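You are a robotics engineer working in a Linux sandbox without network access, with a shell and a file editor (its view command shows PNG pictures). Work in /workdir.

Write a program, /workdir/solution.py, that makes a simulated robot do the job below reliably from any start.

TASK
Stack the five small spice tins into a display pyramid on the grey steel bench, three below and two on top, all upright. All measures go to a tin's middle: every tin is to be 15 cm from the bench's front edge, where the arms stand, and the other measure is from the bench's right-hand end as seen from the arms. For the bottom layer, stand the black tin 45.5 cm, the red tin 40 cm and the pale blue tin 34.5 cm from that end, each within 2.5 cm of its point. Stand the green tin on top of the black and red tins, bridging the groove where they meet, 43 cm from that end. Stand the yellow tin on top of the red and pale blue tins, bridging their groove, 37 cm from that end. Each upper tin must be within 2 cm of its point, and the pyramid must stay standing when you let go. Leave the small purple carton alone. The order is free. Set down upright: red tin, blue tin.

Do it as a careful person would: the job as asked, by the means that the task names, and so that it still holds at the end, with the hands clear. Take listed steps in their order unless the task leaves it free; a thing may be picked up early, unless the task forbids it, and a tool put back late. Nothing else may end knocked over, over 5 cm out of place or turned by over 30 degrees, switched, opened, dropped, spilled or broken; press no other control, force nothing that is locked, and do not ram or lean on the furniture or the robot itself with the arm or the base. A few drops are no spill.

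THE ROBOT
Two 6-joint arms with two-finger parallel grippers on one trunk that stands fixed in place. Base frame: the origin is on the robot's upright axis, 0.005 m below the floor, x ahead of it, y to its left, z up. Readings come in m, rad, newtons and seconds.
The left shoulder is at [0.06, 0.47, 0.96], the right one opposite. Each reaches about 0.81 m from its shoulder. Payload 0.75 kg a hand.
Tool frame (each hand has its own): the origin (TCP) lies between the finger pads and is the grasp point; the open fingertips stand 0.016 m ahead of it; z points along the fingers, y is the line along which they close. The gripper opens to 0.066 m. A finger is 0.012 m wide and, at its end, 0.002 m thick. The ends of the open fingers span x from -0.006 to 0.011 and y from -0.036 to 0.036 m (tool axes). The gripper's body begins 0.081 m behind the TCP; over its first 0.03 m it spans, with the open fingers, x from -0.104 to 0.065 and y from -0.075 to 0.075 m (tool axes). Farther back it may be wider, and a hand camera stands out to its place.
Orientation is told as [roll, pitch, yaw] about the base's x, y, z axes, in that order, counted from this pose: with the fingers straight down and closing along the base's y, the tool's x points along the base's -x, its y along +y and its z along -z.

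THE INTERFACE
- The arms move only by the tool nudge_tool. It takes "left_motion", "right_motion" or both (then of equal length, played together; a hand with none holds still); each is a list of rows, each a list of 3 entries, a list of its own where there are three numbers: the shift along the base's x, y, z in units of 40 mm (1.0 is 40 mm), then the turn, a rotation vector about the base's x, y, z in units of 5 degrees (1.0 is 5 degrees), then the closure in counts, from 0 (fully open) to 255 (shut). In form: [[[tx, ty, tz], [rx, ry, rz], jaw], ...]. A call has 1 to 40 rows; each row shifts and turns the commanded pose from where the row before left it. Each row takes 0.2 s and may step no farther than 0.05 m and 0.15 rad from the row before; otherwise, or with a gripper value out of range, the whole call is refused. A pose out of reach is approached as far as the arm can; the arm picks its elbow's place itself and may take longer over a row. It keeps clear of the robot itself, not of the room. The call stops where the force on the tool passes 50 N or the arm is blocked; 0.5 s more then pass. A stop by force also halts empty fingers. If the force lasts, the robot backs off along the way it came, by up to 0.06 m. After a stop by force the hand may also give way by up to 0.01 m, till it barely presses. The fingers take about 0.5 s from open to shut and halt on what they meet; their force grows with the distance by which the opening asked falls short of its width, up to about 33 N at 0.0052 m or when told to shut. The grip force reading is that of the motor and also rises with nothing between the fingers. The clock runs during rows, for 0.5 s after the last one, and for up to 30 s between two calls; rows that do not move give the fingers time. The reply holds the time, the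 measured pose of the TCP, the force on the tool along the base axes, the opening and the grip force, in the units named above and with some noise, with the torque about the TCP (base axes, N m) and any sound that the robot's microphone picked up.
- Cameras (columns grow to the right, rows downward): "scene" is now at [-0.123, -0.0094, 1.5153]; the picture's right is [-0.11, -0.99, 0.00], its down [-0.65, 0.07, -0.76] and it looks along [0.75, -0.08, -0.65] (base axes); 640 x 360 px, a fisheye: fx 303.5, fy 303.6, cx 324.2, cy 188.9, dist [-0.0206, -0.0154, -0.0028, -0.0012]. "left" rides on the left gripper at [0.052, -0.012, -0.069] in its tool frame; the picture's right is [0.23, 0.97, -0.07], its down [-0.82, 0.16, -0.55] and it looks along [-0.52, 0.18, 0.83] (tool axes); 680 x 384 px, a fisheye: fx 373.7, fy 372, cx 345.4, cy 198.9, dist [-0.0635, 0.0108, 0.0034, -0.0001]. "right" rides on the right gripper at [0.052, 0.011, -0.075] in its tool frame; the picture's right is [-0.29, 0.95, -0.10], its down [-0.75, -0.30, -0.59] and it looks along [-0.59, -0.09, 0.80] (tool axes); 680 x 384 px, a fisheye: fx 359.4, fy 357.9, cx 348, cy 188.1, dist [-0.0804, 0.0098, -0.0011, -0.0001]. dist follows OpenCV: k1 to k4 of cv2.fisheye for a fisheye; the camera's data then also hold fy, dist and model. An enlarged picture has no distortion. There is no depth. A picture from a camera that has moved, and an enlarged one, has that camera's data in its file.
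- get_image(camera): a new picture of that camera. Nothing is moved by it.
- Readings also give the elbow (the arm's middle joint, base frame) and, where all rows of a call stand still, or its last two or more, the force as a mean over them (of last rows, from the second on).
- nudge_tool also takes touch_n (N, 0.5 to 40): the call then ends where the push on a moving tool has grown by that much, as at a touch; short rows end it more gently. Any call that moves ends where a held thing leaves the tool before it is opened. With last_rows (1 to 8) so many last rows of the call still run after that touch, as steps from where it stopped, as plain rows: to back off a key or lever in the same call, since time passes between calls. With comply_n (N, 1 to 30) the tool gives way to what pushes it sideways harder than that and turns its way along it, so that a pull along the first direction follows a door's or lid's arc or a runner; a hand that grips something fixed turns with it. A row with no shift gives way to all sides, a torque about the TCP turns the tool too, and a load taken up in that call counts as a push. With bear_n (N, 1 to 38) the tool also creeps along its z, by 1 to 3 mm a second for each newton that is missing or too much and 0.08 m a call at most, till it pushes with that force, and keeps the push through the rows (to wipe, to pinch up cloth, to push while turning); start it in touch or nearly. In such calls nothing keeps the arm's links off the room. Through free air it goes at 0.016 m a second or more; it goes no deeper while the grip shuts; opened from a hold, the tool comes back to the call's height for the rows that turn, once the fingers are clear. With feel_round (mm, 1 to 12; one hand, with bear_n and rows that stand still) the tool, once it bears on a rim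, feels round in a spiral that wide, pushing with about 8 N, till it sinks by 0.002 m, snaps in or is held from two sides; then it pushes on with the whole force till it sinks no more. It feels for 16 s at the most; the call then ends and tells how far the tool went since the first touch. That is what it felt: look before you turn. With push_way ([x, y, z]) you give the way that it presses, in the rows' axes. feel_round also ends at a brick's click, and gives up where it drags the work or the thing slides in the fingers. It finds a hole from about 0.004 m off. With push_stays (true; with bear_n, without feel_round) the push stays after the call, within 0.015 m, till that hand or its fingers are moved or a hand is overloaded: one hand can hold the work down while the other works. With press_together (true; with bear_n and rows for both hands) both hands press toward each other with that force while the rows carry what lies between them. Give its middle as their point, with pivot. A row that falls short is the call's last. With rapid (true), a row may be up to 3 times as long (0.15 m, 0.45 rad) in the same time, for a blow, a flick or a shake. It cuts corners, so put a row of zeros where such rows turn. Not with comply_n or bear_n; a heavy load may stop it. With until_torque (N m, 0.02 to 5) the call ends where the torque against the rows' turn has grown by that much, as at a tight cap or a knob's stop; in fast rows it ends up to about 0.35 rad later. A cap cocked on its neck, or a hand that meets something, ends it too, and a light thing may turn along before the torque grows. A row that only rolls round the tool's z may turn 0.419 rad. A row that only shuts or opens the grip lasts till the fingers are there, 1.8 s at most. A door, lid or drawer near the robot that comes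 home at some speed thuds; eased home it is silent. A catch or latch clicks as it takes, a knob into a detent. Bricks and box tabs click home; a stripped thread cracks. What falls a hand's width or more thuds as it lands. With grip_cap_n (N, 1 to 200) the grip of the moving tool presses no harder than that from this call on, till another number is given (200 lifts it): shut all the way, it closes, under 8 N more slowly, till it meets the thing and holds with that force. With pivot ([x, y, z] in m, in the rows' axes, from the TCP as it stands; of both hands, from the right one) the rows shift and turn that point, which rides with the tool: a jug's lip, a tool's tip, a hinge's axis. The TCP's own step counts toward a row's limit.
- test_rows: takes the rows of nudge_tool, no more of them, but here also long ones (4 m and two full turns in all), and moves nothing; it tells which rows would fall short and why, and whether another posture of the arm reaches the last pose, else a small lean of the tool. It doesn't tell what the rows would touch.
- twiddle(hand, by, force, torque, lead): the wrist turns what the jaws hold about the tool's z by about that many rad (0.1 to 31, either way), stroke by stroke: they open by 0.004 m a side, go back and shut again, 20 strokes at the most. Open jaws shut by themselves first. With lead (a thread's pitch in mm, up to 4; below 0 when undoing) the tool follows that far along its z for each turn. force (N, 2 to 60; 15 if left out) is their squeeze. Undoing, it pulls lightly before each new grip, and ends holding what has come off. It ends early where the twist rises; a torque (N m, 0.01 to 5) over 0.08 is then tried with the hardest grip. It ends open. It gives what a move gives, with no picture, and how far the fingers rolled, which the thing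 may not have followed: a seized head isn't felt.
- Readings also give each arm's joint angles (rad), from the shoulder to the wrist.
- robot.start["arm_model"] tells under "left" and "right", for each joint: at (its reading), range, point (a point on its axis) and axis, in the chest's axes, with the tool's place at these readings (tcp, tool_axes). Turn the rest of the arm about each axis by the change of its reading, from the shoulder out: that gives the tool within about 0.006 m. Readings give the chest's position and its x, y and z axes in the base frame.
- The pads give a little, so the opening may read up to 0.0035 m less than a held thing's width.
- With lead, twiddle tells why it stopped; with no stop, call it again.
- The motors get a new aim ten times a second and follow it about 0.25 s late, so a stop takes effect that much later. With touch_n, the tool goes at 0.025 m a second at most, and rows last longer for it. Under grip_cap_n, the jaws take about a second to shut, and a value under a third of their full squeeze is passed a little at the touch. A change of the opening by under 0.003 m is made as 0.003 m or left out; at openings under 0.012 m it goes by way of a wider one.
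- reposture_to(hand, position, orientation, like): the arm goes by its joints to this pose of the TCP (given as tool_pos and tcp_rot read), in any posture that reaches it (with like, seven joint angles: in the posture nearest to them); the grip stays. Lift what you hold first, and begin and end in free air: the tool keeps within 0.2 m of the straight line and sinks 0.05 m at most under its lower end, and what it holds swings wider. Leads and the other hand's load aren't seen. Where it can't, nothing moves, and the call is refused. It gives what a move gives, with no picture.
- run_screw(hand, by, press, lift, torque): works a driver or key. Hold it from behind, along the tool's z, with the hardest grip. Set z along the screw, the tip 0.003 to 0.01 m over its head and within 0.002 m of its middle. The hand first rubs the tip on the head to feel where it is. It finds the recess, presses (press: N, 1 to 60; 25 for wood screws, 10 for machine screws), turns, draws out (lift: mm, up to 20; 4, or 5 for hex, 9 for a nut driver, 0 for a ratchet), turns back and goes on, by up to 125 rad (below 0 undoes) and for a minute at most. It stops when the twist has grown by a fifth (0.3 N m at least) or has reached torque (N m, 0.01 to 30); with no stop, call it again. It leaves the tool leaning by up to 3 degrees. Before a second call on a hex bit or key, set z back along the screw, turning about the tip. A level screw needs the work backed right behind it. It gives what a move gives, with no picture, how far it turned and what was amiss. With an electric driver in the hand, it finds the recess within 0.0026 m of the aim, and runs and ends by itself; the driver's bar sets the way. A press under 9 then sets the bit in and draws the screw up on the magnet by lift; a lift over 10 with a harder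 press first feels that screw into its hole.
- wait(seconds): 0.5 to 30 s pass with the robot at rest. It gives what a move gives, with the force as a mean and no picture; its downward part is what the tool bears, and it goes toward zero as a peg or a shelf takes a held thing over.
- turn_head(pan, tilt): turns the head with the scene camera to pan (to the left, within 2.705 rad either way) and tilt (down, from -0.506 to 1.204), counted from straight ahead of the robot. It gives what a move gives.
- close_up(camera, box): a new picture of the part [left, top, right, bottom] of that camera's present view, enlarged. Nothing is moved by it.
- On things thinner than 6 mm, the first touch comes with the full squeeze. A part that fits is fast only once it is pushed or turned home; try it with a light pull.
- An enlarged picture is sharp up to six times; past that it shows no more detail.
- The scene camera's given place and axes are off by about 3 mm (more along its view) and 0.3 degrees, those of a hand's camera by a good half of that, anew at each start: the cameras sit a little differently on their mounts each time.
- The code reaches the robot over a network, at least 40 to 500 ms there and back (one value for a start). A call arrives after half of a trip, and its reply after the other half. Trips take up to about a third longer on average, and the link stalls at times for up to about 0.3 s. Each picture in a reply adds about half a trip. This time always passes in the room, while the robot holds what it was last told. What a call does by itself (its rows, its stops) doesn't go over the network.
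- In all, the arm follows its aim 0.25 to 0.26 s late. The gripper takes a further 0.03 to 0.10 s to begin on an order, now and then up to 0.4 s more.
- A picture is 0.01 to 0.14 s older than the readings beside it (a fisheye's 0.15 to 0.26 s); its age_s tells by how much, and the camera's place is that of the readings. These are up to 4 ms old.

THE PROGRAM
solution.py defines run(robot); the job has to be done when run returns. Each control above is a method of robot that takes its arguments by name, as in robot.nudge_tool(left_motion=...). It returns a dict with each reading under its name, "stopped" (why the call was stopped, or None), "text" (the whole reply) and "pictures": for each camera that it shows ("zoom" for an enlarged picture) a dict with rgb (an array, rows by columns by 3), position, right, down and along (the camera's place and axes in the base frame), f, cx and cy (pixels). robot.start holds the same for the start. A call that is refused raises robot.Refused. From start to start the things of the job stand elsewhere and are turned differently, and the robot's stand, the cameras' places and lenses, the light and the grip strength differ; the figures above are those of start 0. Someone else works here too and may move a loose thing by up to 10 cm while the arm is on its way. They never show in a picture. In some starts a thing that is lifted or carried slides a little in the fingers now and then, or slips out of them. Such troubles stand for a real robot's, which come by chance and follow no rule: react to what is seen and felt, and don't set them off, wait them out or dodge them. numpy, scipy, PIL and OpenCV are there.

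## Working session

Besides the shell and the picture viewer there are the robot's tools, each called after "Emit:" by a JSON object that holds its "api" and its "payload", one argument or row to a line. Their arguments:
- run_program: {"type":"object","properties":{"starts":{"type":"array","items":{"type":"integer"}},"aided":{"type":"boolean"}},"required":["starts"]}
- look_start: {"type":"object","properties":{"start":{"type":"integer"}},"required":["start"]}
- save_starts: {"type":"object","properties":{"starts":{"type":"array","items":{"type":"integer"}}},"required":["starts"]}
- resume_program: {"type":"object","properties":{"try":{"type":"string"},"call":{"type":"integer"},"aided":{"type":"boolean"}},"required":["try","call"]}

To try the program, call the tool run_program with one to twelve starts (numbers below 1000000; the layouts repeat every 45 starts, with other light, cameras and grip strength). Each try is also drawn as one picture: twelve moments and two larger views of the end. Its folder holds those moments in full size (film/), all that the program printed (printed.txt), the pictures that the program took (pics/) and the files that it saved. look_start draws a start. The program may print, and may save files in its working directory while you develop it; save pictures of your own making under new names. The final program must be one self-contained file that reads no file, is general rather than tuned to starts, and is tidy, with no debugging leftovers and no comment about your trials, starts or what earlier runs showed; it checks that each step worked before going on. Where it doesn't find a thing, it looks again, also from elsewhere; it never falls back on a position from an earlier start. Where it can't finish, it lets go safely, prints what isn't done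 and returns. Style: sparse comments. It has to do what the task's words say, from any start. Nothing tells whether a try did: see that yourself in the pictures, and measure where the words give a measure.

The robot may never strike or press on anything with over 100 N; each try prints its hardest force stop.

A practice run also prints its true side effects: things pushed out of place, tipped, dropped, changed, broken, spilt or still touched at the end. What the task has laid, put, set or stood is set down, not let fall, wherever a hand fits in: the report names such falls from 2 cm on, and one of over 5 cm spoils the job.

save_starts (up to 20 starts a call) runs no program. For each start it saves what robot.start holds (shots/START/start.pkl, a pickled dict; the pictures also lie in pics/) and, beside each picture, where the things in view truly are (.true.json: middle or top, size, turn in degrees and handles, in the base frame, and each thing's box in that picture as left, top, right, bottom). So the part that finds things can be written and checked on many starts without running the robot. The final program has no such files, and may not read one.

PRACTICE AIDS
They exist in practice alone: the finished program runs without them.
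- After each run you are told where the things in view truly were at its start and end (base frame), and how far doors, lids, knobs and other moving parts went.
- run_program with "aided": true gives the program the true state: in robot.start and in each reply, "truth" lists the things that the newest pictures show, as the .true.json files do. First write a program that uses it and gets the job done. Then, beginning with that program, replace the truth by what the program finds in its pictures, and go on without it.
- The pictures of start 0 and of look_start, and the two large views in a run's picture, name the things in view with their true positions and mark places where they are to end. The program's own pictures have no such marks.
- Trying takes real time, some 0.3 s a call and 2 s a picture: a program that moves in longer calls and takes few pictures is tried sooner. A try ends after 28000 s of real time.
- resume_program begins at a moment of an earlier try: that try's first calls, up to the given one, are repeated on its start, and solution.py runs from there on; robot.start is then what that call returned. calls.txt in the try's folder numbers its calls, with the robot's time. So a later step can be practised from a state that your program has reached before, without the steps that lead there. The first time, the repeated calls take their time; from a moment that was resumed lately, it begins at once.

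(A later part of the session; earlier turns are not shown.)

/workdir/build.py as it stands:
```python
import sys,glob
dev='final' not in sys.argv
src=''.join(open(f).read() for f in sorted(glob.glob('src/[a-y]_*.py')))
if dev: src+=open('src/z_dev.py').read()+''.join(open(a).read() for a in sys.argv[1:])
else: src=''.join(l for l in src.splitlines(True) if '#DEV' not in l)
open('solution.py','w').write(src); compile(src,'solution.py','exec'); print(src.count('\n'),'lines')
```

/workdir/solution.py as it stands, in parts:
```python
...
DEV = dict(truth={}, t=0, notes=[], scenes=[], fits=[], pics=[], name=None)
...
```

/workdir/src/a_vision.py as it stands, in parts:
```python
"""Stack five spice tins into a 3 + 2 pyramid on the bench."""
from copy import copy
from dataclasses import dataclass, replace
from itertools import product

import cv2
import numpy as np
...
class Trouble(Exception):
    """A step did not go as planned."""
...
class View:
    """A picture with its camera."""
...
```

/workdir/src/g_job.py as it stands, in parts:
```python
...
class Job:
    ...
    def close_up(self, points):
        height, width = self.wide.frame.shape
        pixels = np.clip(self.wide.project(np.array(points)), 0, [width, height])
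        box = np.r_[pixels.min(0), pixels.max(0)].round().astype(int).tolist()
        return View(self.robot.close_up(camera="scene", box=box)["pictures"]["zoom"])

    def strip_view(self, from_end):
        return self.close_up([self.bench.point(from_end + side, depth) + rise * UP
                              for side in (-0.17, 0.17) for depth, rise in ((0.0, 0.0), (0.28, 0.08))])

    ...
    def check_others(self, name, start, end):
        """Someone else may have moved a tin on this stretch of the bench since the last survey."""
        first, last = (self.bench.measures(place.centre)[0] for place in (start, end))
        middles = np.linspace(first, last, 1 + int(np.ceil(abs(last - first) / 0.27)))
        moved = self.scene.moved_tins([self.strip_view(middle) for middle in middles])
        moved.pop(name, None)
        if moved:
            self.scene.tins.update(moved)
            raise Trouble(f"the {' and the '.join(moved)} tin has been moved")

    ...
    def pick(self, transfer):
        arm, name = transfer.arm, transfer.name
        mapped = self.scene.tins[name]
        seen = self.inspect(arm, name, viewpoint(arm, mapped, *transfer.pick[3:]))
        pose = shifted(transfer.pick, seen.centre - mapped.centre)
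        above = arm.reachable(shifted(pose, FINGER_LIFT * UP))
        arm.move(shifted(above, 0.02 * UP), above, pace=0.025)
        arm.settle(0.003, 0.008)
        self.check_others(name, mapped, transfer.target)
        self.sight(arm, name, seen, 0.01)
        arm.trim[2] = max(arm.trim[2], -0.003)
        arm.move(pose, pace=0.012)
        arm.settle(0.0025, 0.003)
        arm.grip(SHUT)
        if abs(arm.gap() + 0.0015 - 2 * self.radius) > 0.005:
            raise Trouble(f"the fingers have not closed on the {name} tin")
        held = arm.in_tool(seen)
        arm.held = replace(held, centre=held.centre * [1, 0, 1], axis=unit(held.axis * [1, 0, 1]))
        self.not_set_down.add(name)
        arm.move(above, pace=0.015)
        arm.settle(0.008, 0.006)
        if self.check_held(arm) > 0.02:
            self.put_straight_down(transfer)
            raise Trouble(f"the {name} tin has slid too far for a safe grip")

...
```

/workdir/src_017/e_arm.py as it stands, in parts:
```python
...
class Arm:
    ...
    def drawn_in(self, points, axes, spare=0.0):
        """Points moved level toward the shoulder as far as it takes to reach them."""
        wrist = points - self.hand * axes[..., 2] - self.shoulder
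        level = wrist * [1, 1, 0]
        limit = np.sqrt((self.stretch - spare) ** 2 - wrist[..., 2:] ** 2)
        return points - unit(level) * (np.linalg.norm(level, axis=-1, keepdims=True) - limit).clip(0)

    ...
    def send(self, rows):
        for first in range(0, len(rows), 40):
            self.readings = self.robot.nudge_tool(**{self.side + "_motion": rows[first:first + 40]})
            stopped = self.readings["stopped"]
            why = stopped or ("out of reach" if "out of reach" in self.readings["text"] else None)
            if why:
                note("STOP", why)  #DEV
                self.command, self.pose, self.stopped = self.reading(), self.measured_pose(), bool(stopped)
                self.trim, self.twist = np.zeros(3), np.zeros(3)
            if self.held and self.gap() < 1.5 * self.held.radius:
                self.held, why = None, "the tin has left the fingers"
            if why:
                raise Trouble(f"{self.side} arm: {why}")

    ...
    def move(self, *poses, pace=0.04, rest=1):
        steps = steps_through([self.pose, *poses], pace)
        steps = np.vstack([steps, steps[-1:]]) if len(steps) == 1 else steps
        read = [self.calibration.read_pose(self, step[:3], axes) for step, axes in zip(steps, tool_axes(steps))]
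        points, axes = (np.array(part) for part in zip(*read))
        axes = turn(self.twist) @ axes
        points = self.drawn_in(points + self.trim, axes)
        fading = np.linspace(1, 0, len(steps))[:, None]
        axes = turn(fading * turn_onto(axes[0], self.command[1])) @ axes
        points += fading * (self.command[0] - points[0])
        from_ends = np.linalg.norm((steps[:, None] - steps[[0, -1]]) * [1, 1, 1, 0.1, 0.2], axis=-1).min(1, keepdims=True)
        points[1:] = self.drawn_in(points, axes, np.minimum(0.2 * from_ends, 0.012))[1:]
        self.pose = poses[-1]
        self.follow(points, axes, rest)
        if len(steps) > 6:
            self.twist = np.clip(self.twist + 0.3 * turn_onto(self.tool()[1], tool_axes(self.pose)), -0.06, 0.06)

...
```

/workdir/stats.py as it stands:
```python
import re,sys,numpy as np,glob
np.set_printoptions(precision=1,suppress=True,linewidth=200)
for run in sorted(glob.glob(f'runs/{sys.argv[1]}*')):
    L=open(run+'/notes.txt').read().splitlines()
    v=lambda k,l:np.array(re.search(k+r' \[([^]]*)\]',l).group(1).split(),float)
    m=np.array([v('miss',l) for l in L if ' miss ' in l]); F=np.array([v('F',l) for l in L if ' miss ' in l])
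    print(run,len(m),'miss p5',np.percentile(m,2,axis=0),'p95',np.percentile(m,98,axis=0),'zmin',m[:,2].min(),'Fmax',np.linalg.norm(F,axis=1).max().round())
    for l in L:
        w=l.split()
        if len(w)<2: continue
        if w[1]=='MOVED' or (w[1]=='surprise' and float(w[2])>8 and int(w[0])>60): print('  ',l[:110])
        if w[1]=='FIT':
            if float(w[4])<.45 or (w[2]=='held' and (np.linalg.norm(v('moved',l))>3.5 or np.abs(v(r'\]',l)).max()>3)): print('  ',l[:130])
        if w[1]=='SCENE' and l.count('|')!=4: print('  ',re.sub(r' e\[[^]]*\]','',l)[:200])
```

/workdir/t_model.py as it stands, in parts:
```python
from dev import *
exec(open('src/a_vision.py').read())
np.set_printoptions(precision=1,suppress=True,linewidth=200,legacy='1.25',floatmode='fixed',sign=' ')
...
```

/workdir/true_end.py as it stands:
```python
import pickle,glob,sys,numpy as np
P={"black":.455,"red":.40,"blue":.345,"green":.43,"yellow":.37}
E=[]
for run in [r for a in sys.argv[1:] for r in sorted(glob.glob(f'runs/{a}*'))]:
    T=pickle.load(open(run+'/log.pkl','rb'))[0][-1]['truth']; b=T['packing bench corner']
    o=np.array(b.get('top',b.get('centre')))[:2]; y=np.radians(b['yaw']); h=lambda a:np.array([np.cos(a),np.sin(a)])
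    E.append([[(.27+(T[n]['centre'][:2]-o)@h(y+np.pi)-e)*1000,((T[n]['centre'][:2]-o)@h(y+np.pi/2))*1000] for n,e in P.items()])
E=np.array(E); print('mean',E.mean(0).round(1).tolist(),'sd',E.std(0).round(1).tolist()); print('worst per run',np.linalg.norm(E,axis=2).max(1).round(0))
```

Emit:
{"api": "run_program", "payload": {
  "starts": [34,42,44,0,1,2,3,4,5,6],
  "aided": true
}}

```text
start 34: the program ran to its end; ended at 424 s after 237 calls; force stops 0; side effects: none; picture: runs/021_start34/film.png
truly, at the start (base frame, m): pepper tin middle [0.457, 0.176, 0.933], turned 8.0 degrees; packing bench corner top [0.505, -0.271, 0.904], turned -91.0 degrees; chilli powder tin middle [0.444, 0.043, 0.933], turned -5.0 degrees; aniseed tin middle [0.43, -0.173, 0.933], turned -171.0 degrees; bay leaf tin middle [0.56, 0.162, 0.933], turned -90.0 degrees; pine nut tin middle [0.498, 0.277, 0.933], turned -74.0 degrees; yeast carton middle [0.463, 0.414, 0.935], turned -43.0 degrees; orange half middle [0.683, 0.725, 0.933], turned 125.0 degrees; orange half middle [0.684, 0.808, 0.933], turned 117.0 degrees; walnut middle [0.684, 0.609, 0.927], turned 12.0 degrees; walnut middle [0.683, 0.559, 0.927], turned 179.0 degrees; orange half middle [0.685, 0.891, 0.933], turned 115.0 degrees; walnut middle [0.682, 0.509, 0.929], turned -82.0 degrees; walnut middle [0.727, 0.608, 0.927], turned 13.0 degrees; citrus tray middle [0.726, 0.809, 0.922], turned -91.0 degrees
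truly, at the end (base frame, m): pepper tin middle [0.512, -0.092, 0.933], turned -27.0 degrees; packing bench corner top [0.505, -0.271, 0.904], turned -91.0 degrees; chilli powder tin middle [0.508, -0.143, 0.933], turned 52.0 degrees; aniseed tin middle [0.509, -0.197, 0.933], turned -138.0 degrees; bay leaf tin middle [0.511, -0.117, 0.991], turned -118.0 degrees; pine nut tin middle [0.507, -0.17, 0.991], turned -75.0 degrees; yeast carton middle [0.463, 0.414, 0.935], turned -43.0 degrees; broccoli rabe bunch middle [0.028, -1.058, 1.047], turned -72.0 degrees
The pyramid stands. Off their points by: black 5 mm, red 0 mm, blue 2 mm, green 5 mm, yellow 2 mm

start 42: the program ran to its end; ended at 517 s after 269 calls; force stops 0; side effects: none; picture: runs/021_start42/film.png
truly, at the start (base frame, m): pepper tin middle [0.516, 0.166, 0.938], turned 70.0 degrees; packing bench corner top [0.549, -0.308, 0.908], turned -95.0 degrees; chilli powder tin middle [0.488, 0.024, 0.938], turned -99.0 degrees; aniseed tin middle [0.48, -0.319, 0.938], turned -83.0 degrees; bay leaf tin middle [0.629, 0.14, 0.938], turned -95.0 degrees; pine nut tin middle [0.582, 0.242, 0.938], turned -94.0 degrees; yeast carton middle [0.561, 0.373, 0.938], turned -45.0 degrees
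truly, at the end (base frame, m): pepper tin middle [0.57, -0.116, 0.938], turned 63.0 degrees; packing bench corner top [0.549, -0.308, 0.908], turned -95.0 degrees; chilli powder tin middle [0.563, -0.17, 0.938], turned -77.0 degrees; aniseed tin middle [0.56, -0.226, 0.938], turned -39.0 degrees; bay leaf tin middle [0.568, -0.141, 0.999], turned -113.0 degrees; pine nut tin middle [0.564, -0.196, 0.999], turned -104.0 degrees; broccoli rabe bunch middle [0.023, -1.063, 1.051], turned -75.0 degrees
The pyramid stands. Off their points by: black 2 mm, red 3 mm, blue 3 mm, green 2 mm, yellow 8 mm

start 44: the program ran to its end; ended at 560 s after 255 calls; force stops 0; side effects: none; picture: runs/021_start44/film.png
truly, at the start (base frame, m): pepper tin middle [0.504, 0.132, 0.919], turned 6.0 degrees; packing bench corner top [0.579, -0.239, 0.89], turned -86.0 degrees; chilli powder tin middle [0.487, 0.043, 0.919], turned 18.0 degrees; aniseed tin middle [0.528, -0.291, 0.919], turned 10.0 degrees; bay leaf tin middle [0.59, 0.148, 0.919], turned -86.0 degrees; pine nut tin middle [0.512, 0.215, 0.919], turned 75.0 degrees; walnut middle [0.668, 0.655, 0.913], turned 18.0 degrees; orange half middle [0.673, 0.778, 0.919], turned 134.0 degrees; yeast carton middle [0.469, 0.38, 0.921], turned -66.0 degrees; walnut middle [0.672, 0.605, 0.913], turned -175.0 degrees; orange half middle [0.661, 0.861, 0.919], turned 126.0 degrees; walnut middle [0.675, 0.555, 0.915], turned -76.0 degrees; walnut middle [0.711, 0.658, 0.913], turned 19.0 degrees; orange half middle [0.65, 0.932, 0.919], turned 120.0 degrees; walnut middle [0.715, 0.608, 0.913], turned 19.0 degrees; walnut middle [0.679, 0.506, 0.913], turned -179.0 degrees
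truly, at the end (base frame, m): pepper tin middle [0.566, -0.054, 0.919], turned -12.0 degrees; packing bench corner top [0.579, -0.239, 0.89], turned -86.0 degrees; chilli powder tin middle [0.572, -0.107, 0.919], turned 52.0 degrees; aniseed tin middle [0.575, -0.161, 0.919], turned 66.0 degrees; bay leaf tin middle [0.571, -0.081, 0.977], turned -127.0 degrees; pine nut tin middle [0.575, -0.136, 0.977], turned 84.0 degrees; broccoli rabe bunch middle [0.185, -1.07, 1.033], turned -66.0 degrees; broccoli rabe bunch middle [0.043, -1.049, 1.049], turned -79.0 degrees; broccoli rabe bunch middle [0.2, -1.098, 0.968], turned 119.0 degrees; yeast carton middle [0.469, 0.38, 0.921], turned -66.0 degrees
Trouble: the black tin is not where it was
The pyramid stands. Off their points by: black 2 mm, red 1 mm, blue 2 mm, green 3 mm, yellow 3 mm

start 0: the program ran to its end; ended at 636 s after 299 calls; force stops 0; side effects: none; picture: runs/021_start0/film.png
truly, at the start (base frame, m): pepper tin middle [0.527, 0.108, 0.934], turned -83.0 degrees; packing bench corner top [0.657, -0.383, 0.905], turned -83.0 degrees; chilli powder tin middle [0.533, 0.026, 0.934], turned -13.0 degrees; aniseed tin middle [0.573, -0.269, 0.934], turned -83.0 degrees; bay leaf tin middle [0.616, 0.097, 0.934], turned 5.0 degrees; pine nut tin middle [0.568, 0.226, 0.934], turned -66.0 degrees; orange half middle [0.666, 0.709, 0.933], turned 126.0 degrees; orange half middle [0.678, 0.627, 0.933], turned 134.0 degrees; orange half middle [0.654, 0.792, 0.933], turned 124.0 degrees; yeast carton middle [0.504, 0.364, 0.935], turned -65.0 degrees; citrus tray middle [0.708, 0.717, 0.922], turned -82.0 degrees; walnut middle [0.705, 0.514, 0.928], turned 21.0 degrees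; paper cup middle [0.67, 0.909, 0.961], turned -83.0 degrees; lemon half middle [0.75, 0.721, 0.929], turned 124.0 degrees; orange half middle [0.739, 0.804, 0.933], turned 131.0 degrees; lemon half middle [0.762, 0.639, 0.929], turned 129.0 degrees
truly, at the end (base frame, m): pepper tin middle [0.641, -0.193, 0.934], turned -108.0 degrees; packing bench corner top [0.657, -0.383, 0.905], turned -83.0 degrees; chilli powder tin middle [0.643, -0.247, 0.934], turned 11.0 degrees; aniseed tin middle [0.648, -0.302, 0.934], turned -29.0 degrees; bay leaf tin middle [0.642, -0.219, 0.994], turned -21.0 degrees; pine nut tin middle [0.646, -0.274, 0.994], turned -63.0 degrees
The pyramid stands. Off their points by: black 5 mm, red 1 mm, blue 2 mm, green 2 mm, yellow 4 mm

start 1: the program ran to its end; ended at 427 s after 238 calls; force stops 0; side effects: none; picture: runs/021_start1/film.png
truly, at the start (base frame, m): pepper tin middle [0.444, 0.14, 0.92], turned -170.0 degrees; packing bench corner top [0.554, -0.24, 0.891], turned -87.0 degrees; chilli powder tin middle [0.429, 0.038, 0.92], turned 10.0 degrees; aniseed tin middle [0.462, -0.165, 0.92], turned 103.0 degrees; bay leaf tin middle [0.567, 0.156, 0.92], turned 79.0 degrees; pine nut tin middle [0.494, 0.282, 0.92], turned -87.0 degrees; yeast carton middle [0.472, 0.42, 0.92], turned -69.0 degrees
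truly, at the end (base frame, m): pepper tin middle [0.545, -0.056, 0.92], turned 143.0 degrees; packing bench corner top [0.554, -0.24, 0.891], turned -87.0 degrees; chilli powder tin middle [0.546, -0.109, 0.92], turned 22.0 degrees; aniseed tin middle [0.551, -0.162, 0.92], turned 139.0 degrees; bay leaf tin middle [0.545, -0.08, 0.979], turned 53.0 degrees; pine nut tin middle [0.549, -0.134, 0.979], turned -89.0 degrees; broccoli rabe bunch middle [0.144, -1.064, 1.034], turned -67.0 degrees; yeast carton middle [0.472, 0.42, 0.92], turned -69.0 degrees; broccoli rabe bunch middle [0.159, -1.092, 0.969], turned 118.0 degrees; broccoli rabe bunch middle [0.003, -1.04, 1.049], turned -80.0 degrees; broccoli rabe bunch middle [-0.023, -1.057, 0.977], turned 68.0 degrees
The pyramid stands. Off their points by: black 2 mm, red 1 mm, blue 4 mm, green 1 mm, yellow 6 mm

start 2: the program ran to its end; ended at 315 s after 182 calls; force stops 0; side effects: none; picture: runs/021_start2/film.png
truly, at the start (base frame, m): pepper tin middle [0.464, -0.012, 0.93], turned 106.0 degrees; packing bench corner top [0.53, -0.308, 0.899], turned -94.0 degrees; chilli powder tin middle [0.441, -0.14, 0.93], turned -94.0 degrees; aniseed tin middle [0.433, -0.452, 0.93], turned -165.0 degrees; bay leaf tin middle [0.59, -0.025, 0.93], turned 168.0 degrees; pine nut tin middle [0.516, 0.072, 0.93], turned -90.0 degrees; orange half middle [0.754, 0.675, 0.928], turned 122.0 degrees; orange half middle [0.759, 0.758, 0.928], turned 114.0 degrees; walnut middle [0.769, 0.57, 0.922], turned 7.0 degrees; walnut middle [0.763, 0.52, 0.922], turned 173.0 degrees; walnut middle [0.757, 0.471, 0.923], turned -88.0 degrees
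truly, at the end (base frame, m): pepper tin middle [0.545, -0.121, 0.93], turned 102.0 degrees; packing bench corner top [0.53, -0.308, 0.899], turned -94.0 degrees; chilli powder tin middle [0.542, -0.176, 0.93], turned -63.0 degrees; aniseed tin middle [0.538, -0.23, 0.93], turned -101.0 degrees; bay leaf tin middle [0.545, -0.148, 0.991], turned 163.0 degrees; pine nut tin middle [0.54, -0.204, 0.991], turned -63.0 degrees
The pyramid stands. Off their points by: black 2 mm, red 2 mm, blue 3 mm, green 2 mm, yellow 4 mm

start 3: the program ran to its end; ended at 542 s after 287 calls; force stops 0; side effects: none; picture: runs/021_start3/film.png
truly, at the start (base frame, m): pepper tin middle [0.468, 0.143, 0.921], turned 16.0 degrees; packing bench corner top [0.568, -0.301, 0.891], turned -88.0 degrees; chilli powder tin middle [0.459, 0.026, 0.921], turned -88.0 degrees; aniseed tin middle [0.488, -0.258, 0.921], turned 102.0 degrees; bay leaf tin middle [0.607, 0.144, 0.921], turned -68.0 degrees; pine nut tin middle [0.524, 0.227, 0.921], turned -88.0 degrees; yeast carton middle [0.503, 0.365, 0.922], turned -84.0 degrees
truly, at the end (base frame, m): pepper tin middle [0.565, -0.116, 0.921], turned -17.0 degrees; packing bench corner top [0.568, -0.301, 0.891], turned -88.0 degrees; chilli powder tin middle [0.567, -0.17, 0.921], turned -59.0 degrees; aniseed tin middle [0.571, -0.224, 0.921], turned 151.0 degrees; bay leaf tin middle [0.567, -0.14, 0.982], turned -109.0 degrees; pine nut tin middle [0.57, -0.197, 0.982], turned -88.0 degrees
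The pyramid stands. Off their points by: black 2 mm, red 3 mm, blue 5 mm, green 2 mm, yellow 5 mm

start 4: the program ran to its end; ended at 565 s after 263 calls; force stops 0; side effects: none; picture: runs/021_start4/film.png
truly, at the start (base frame, m): pepper tin middle [0.509, 0.175, 0.93], turned -178.0 degrees; packing bench corner top [0.568, -0.242, 0.901], turned -93.0 degrees; chilli powder tin middle [0.478, 0.062, 0.93], turned 87.0 degrees; aniseed tin middle [0.502, -0.282, 0.93], turned 16.0 degrees; bay leaf tin middle [0.632, 0.151, 0.93], turned -87.0 degrees; pine nut tin middle [0.572, 0.252, 0.93], turned -99.0 degrees; yeast carton middle [0.555, 0.391, 0.932], turned -142.0 degrees
truly, at the end (base frame, m): pepper tin middle [0.581, -0.055, 0.93], turned 158.0 degrees; packing bench corner top [0.568, -0.242, 0.901], turned -93.0 degrees; chilli powder tin middle [0.577, -0.111, 0.93], turned 100.0 degrees; aniseed tin middle [0.573, -0.164, 0.93], turned 53.0 degrees; bay leaf tin middle [0.577, -0.081, 0.987], turned -113.0 degrees; pine nut tin middle [0.574, -0.137, 0.987], turned -95.0 degrees; broccoli rabe bunch middle [0.067, -1.014, 1.044], turned -73.0 degrees; broccoli rabe bunch middle [0.078, -1.044, 0.979], turned 112.0 degrees; broccoli rabe bunch middle [-0.071, -0.974, 1.059], turned -87.0 degrees; broccoli rabe bunch middle [-0.098, -0.988, 0.987], turned 62.0 degrees
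The pyramid stands. Off their points by: black 5 mm, red 4 mm, blue 4 mm, green 1 mm, yellow 5 mm

start 5: the program ran to its end; ended at 489 s after 222 calls; force stops 0; side effects: none; picture: runs/021_start5/film.png
truly, at the start (base frame, m): pepper tin middle [0.418, 0.094, 0.93], turned 90.0 degrees; packing bench corner top [0.565, -0.3, 0.901], turned -83.0 degrees; chilli powder tin middle [0.429, 0.01, 0.93], turned -83.0 degrees; aniseed tin middle [0.493, -0.346, 0.93], turned 174.0 degrees; bay leaf tin middle [0.506, 0.112, 0.93], turned -169.0 degrees; pine nut tin middle [0.463, 0.217, 0.93], turned 17.0 degrees; yeast carton middle [0.43, 0.365, 0.932], turned -124.0 degrees; pea pod middle [0.643, 0.22, 0.916], turned -86.0 degrees
truly, at the end (base frame, m): pepper tin middle [0.543, -0.116, 0.93], turned 46.0 degrees; packing bench corner top [0.565, -0.3, 0.901], turned -83.0 degrees; chilli powder tin middle [0.55, -0.169, 0.93], turned -55.0 degrees; aniseed tin middle [0.557, -0.224, 0.93], turned -125.0 degrees; bay leaf tin middle [0.546, -0.14, 0.988], turned 162.0 degrees; pine nut tin middle [0.554, -0.197, 0.988], turned 29.0 degrees; orange half middle [0.601, 0.715, 0.929], turned 134.0 degrees; orange half middle [0.588, 0.798, 0.929], turned 126.0 degrees; yeast carton middle [0.43, 0.365, 0.932], turned -124.0 degrees; orange half middle [0.576, 0.88, 0.929], turned 124.0 degrees; walnut middle [0.619, 0.596, 0.924], turned 21.0 degrees
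Trouble: the black tin is not where it was
The pyramid stands. Off their points by: black 1 mm, red 2 mm, blue 3 mm, green 2 mm, yellow 5 mm

start 6: the program ran to its end; ended at 459 s after 261 calls; force stops 0; side effects: none; picture: runs/021_start6/film.png
truly, at the start (base frame, m): pepper tin middle [0.563, 0.109, 0.936], turned 18.0 degrees; chilli powder tin middle [0.531, -0.012, 0.936], turned -87.0 degrees; aniseed tin middle [0.574, -0.34, 0.936], turned 109.0 degrees; bay leaf tin middle [0.652, 0.088, 0.936], turned 12.0 degrees; pine nut tin middle [0.589, 0.192, 0.936], turned -87.0 degrees; orange half middle [0.753, 0.683, 0.934], turned 133.0 degrees; orange half middle [0.742, 0.766, 0.934], turned 125.0 degrees; yeast carton middle [0.564, 0.333, 0.936], turned -45.0 degrees; orange half middle [0.731, 0.848, 0.934], turned 123.0 degrees; walnut middle [0.756, 0.548, 0.929], turned 17.0 degrees
truly, at the end (base frame, m): pepper tin middle [0.642, -0.157, 0.936], turned -46.0 degrees; packing bench corner top [0.65, -0.343, 0.906], turned -87.0 degrees; chilli powder tin middle [0.643, -0.212, 0.936], turned -68.0 degrees; aniseed tin middle [0.648, -0.266, 0.936], turned 164.0 degrees; bay leaf tin middle [0.642, -0.183, 0.997], turned -15.0 degrees; pine nut tin middle [0.644, -0.24, 0.997], turned -74.0 degrees
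The pyramid stands. Off their points by: black 4 mm, red 3 mm, blue 4 mm, green 1 mm, yellow 5 mm
```

```bash
cd /workdir && python3 true_end.py 021; python3 stats.py 021 | cut -c1-170 | head -50; echo; grep -h AGAIN runs/021*/notes.txt | python3 -c "
import sys,ast
n=0
for l in sys.stdin:
    for x in ast.literal_eval(l.split('AGAIN')[1].strip()):
        n+=1
        if x[2]>3: print(l.split()[0],x)
print(n)" | head -30
```

```text
mean [[1.4, 2.7], [2.5, 1.6], [3.1, 2.2], [0.9, 2.5], [5.3, 2.1]] sd [[3.6, 2.1], [2.9, 1.4], [2.3, 1.4], [3.5, 2.0], [3.3, 2.0]]
worst per run [10.  6.  5.  7.  7.  5. 14.  4.  4.  3.]
runs/021_start0 153 miss p5 [-2.8 -4.  -9. ] p95 [ 2.8  6.4 11.7] zmin -11.7 Fmax 40.0
runs/021_start1 122 miss p5 [-3.8 -5.4 -7.9] p95 [2.3 6.  9.1] zmin -9.7 Fmax 38.0
   397 FIT held yellow 0.61 moved [ 1.   3.6 -1.5] [-1.3  1.1  0. ] vs truth [6.2 3.3 0.6]
runs/021_start2 93 miss p5 [-3.8 -2.8 -7.9] p95 [2.9 4.8 9.2] zmin -9.7 Fmax 40.0
runs/021_start3 157 miss p5 [-3.4 -4.  -7.3] p95 [ 3.2  5.6 11.5] zmin -9.8 Fmax 39.0
runs/021_start34 120 miss p5 [-3.4 -3.9 -8.5] p95 [ 1.7  5.7 11.9] zmin -10.2 Fmax 36.0
   78 FIT held black 0.65 moved [ 0.   0.2 -4.4] [ 0.4 -0.2 -0. ] vs truth [ 2.2  4.5 -1. ]
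runs/021_start4 133 miss p5 [-3.6 -3.4 -8.1] p95 [ 3.   5.8 11.2] zmin -9.5 Fmax 38.0
runs/021_start42 139 miss p5 [-4.2 -5.4 -9.6] p95 [ 2.4  6.2 12. ] zmin -10.6 Fmax 36.0
   89 FIT held black 0.64 moved [ -0.7   0.7 -20.8] [-0.8 -0.6 -0. ] vs truth [-11.8   0.4  -1.1]
runs/021_start44 130 miss p5 [-3.6 -4.4 -8.7] p95 [ 2.1  6.4 12.8] zmin -9.2 Fmax 33.0
   73 FIT last black 0.25 moved [ 5.  -9.2  7.8] [-5.9 -5.7 -0. ] vs truth [55.6  4.4  7.6]
   258 FIT held blue 0.61 moved [-0.4 -0.7 -5.6] [-0.   0.9 -0. ] vs truth [-7.6 -6.   1.3]
runs/021_start5 113 miss p5 [-3.6 -4.8 -8.9] p95 [ 1.7  5.8 11.3] zmin -10.6 Fmax 33.0
   72 FIT ahead black 0.18 moved [39.6  0.9  7.6] [-1.2 -3.8  0. ] vs truth [ 37.7 -70.2   7. ]
runs/021_start6 130 miss p5 [-2.8 -3.2 -8.2] p95 [ 2.1  5.6 11.1] zmin -9.1 Fmax 38.0
   73 FIT held black 0.61 moved [-1.4  1.7  5.2] [ 0.2 -0.8 -0. ] vs truth [-4.8 -0.2  0. ]
   114 FIT last black 0.33 moved [ 4.1 -1.5 -5.3] [ 1.5 -3.   0. ] vs truth [ 1.  -2.3 -4.7]
   229 FIT held blue 0.59 moved [-2.5 -2.8  1. ] [ 1.2 -0.2 -0. ] vs truth [-4.2 -3.4  0.8]

136 ('red', 0.44, 88)
73 ('black', 0.65, 60)
200 ('red', 0.38, 90)
361
```

```bash
cd /workdir && rm -rf src_021 && cp -r src src_021 && python3 build.py final && python3 - <<'EOF'
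import ast,re,builtins,collections
s=open('solution.py').read(); t=ast.parse(s)
print('long:',[(i+1,len(l)) for i,l in enumerate(s.splitlines()) if len(l)>120])
words=collections.Counter(re.findall(r'[A-Za-z_]\w*',s))
defs=[n.name for n in ast.walk(t) if isinstance(n,(ast.FunctionDef,ast.ClassDef))]
stores={n.id for n in ast.walk(t) if isinstance(n,ast.Name) and isinstance(n.ctx,ast.Store)}
attrs={n.attr for n in ast.walk(t) if isinstance(n,ast.Attribute) and isinstance(n.ctx,ast.Store)}
aload={n.attr for n in ast.walk(t) if isinstance(n,ast.Attribute) and isinstance(n.ctx,ast.Load)}
args={a.arg for n in ast.walk(t) if isinstance(n,ast.arguments) for a in n.args+([n.vararg] if n.vararg else [])}
loads={n.id for n in ast.walk(t) if isinstance(n,ast.Name) and isinstance(n.ctx,ast.Load)}
imps={a.asname or a.name for n in ast.walk(t) if isinstance(n,(ast.Import,ast.ImportFrom)) for a in n.names}
print('unused defs',[d for d in defs if words[d]<2],'names',(stores|args|imps)-loads,'attrs',attrs-aload)
print('undefined',loads-stores-args-imps-set(defs)-set(dir(builtins)))
for f in ast.walk(t):
    if isinstance(f,ast.FunctionDef):
        L={n.id for n in ast.walk(f) if isinstance(n,ast.Name) and isinstance(n.ctx,ast.Load)}
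        S={n.id for n in ast.walk(f) if isinstance(n,ast.Name) and isinstance(n.ctx,ast.Store)}|{a.arg for a in f.args.args}
        if S-L-{'_','self'}: print(f.name,S-L-{'_','self'})
print(re.findall(r'truth|DEV|open\(|pickle|start \d|trial\w*|debug',s))
EOF
grep -n "#" solution.py | cut -c1-170; tail -22 solution.py
```

```text
1383 lines
long: [(765, 122)]
unused defs ['run'] names {'_', 'put', 'corner', 'STEP', 'pick'} attrs set()
undefined {'trouble'}
['trials', 'trials']
13:# The job, in building order: distance from the bench's right end, and the tins underneath.
23:# ---------------------------------------------------------------- geometry and pictures
111:# ---------------------------------------------------------------- tins in pictures
113:SLENDERNESS = 2.58  # a tin's height in radii
115:# Three bands of each label against the bench's grey, as logarithms: brightness, red/green, blue/green.
184:FULL_OUTLINE = 80  # so many of its points have to show for a full score
349:# ---------------------------------------------------------------- the bench and what is on it
532:# ---------------------------------------------------------------- the arms
533:# A pose is (x, y, z, yaw, tilt): the fingers close on a level line and lean by tilt from straight down toward yaw.
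536:SWING_FRICTION = 0.0025  # rad by which the first joint lags
537:SHOULDER_SAG, SHOULDER_FRICTION = 0.044, 0.044  # the second joint's lag for each metre that the wrist stands out
640:        self.sliding = np.zeros(2)  # which way the first two joints last went, from -1 to 1
740:        lead[0] *= not self.stopped  # a stop sets the command to the measured pose
816:# ---------------------------------------------------------------- planning
819:FINGER_LIFT = 0.045  # takes the fingertips from a grip to above the lid
820:GRIP_ANGLES = np.radians(np.arange(-180, 180, 5))  # of the fingers against the way from a tin's lid to its foot
1023:# ---------------------------------------------------------------- the job
1027:USUAL_BENCH_HEIGHT, USUAL_RADIUS = 0.9, 0.023  # first guesses; both are measured before anything is touched
1050:    # Looking
1164:    # Handling
1308:    # Deciding
            transfer = self.next_transfer()
            if not transfer:
                return
            self.perform(transfer)
            self.survey()

    def report(self):
        undone = [name for name in PYRAMID if not (self.scene and self.placed(name))]
        if undone:
            print("Not done: these tins are not in their places:", ", ".join(undone))
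        else:
            print("The pyramid stands. Off their points by:",
                  ", ".join(f"{name} {1000 * self.miss(name):.0f} mm" for name in PYRAMID))


def run(robot):
    job = Job(robot)
    try:
        job.build()
    except (Trouble, robot.Refused) as trouble:
        print("Stopped:", trouble)
    job.report()
```

```bash
cd /workdir && python3 - <<'EOF'
def sub(f,a,b,n=1):
    s=open(f).read(); assert s.count(a)==n,(f,a,s.count(a)); open(f,'w').write(s.replace(a,b))
sub('src/a_vision.py','''"""Stack five spice tins into a 3 + 2 pyramid on the bench."""
''','''"""Stack five spice tins into a 3 + 2 pyramid on the bench.

The scene camera maps the bench and the tins; the hand cameras tie each arm to that map and watch the held tin.
One tin is moved at a time, and the bench is surveyed again after every move.
"""
''')
sub('src/b_tins.py','trials','variants',2)
f='src/e_arm.py'
sub(f,'''            self.readings = self.robot.nudge_tool(**{self.side + "_motion": rows[first:first + 40]})
            stopped = self.readings["stopped"]
            why = stopped or ("out of reach" if "out of reach" in self.readings["text"] else None)
''','''            try:
                self.readings = self.robot.nudge_tool(**{self.side + "_motion": rows[first:first + 40]})
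                stopped = self.readings["stopped"]
                why = stopped or ("out of reach" if "out of reach" in self.readings["text"] else None)
            except self.robot.Refused as refusal:
                stopped, why = None, f"refused: {refusal}"
''')
sub(f,'''        from_ends = np.linalg.norm((steps[:, None] - steps[[0, -1]]) * [1, 1, 1, 0.1, 0.2], axis=-1).min(1, keepdims=True)
        points[1:] = self.drawn_in(points, axes, np.minimum(0.2 * from_ends, 0.012))[1:]
''','''        from_ends = np.linalg.norm((steps[:, None] - steps[[0, -1]]) * [1, 1, 1, 0.1, 0.2], axis=-1).min(1)
        points[1:] = self.drawn_in(points, axes, np.minimum(0.2 * from_ends, 0.012)[:, None])[1:]
''')
f='src/g_job.py'
sub(f,'''        return View(self.robot.close_up(camera="scene", box=box)["pictures"]["zoom"])
''','''        try:
            return View(self.robot.close_up(camera="scene", box=box)["pictures"]["zoom"])
        except self.robot.Refused as refusal:
            raise Trouble(f"no close-up: {refusal}") from refusal
''')
sub(f,'''f"the {' and the '.join(moved)} tin has been moved"''','''"other tins have moved: " + ", ".join(moved)''')
sub(f,'''max(arm.trim[2], -0.003)
''','''max(arm.trim[2], -0.003)  # on the way down the arm sags by itself
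''')
EOF
python3 build.py final && awk 'length>120' solution.py | wc -l && md5sum solution.py && cp solution.py final_candidate1.py
```

```text
1393 lines
0
d328e50ae531f0f47e1c3cfbdc4261d5  solution.py
```

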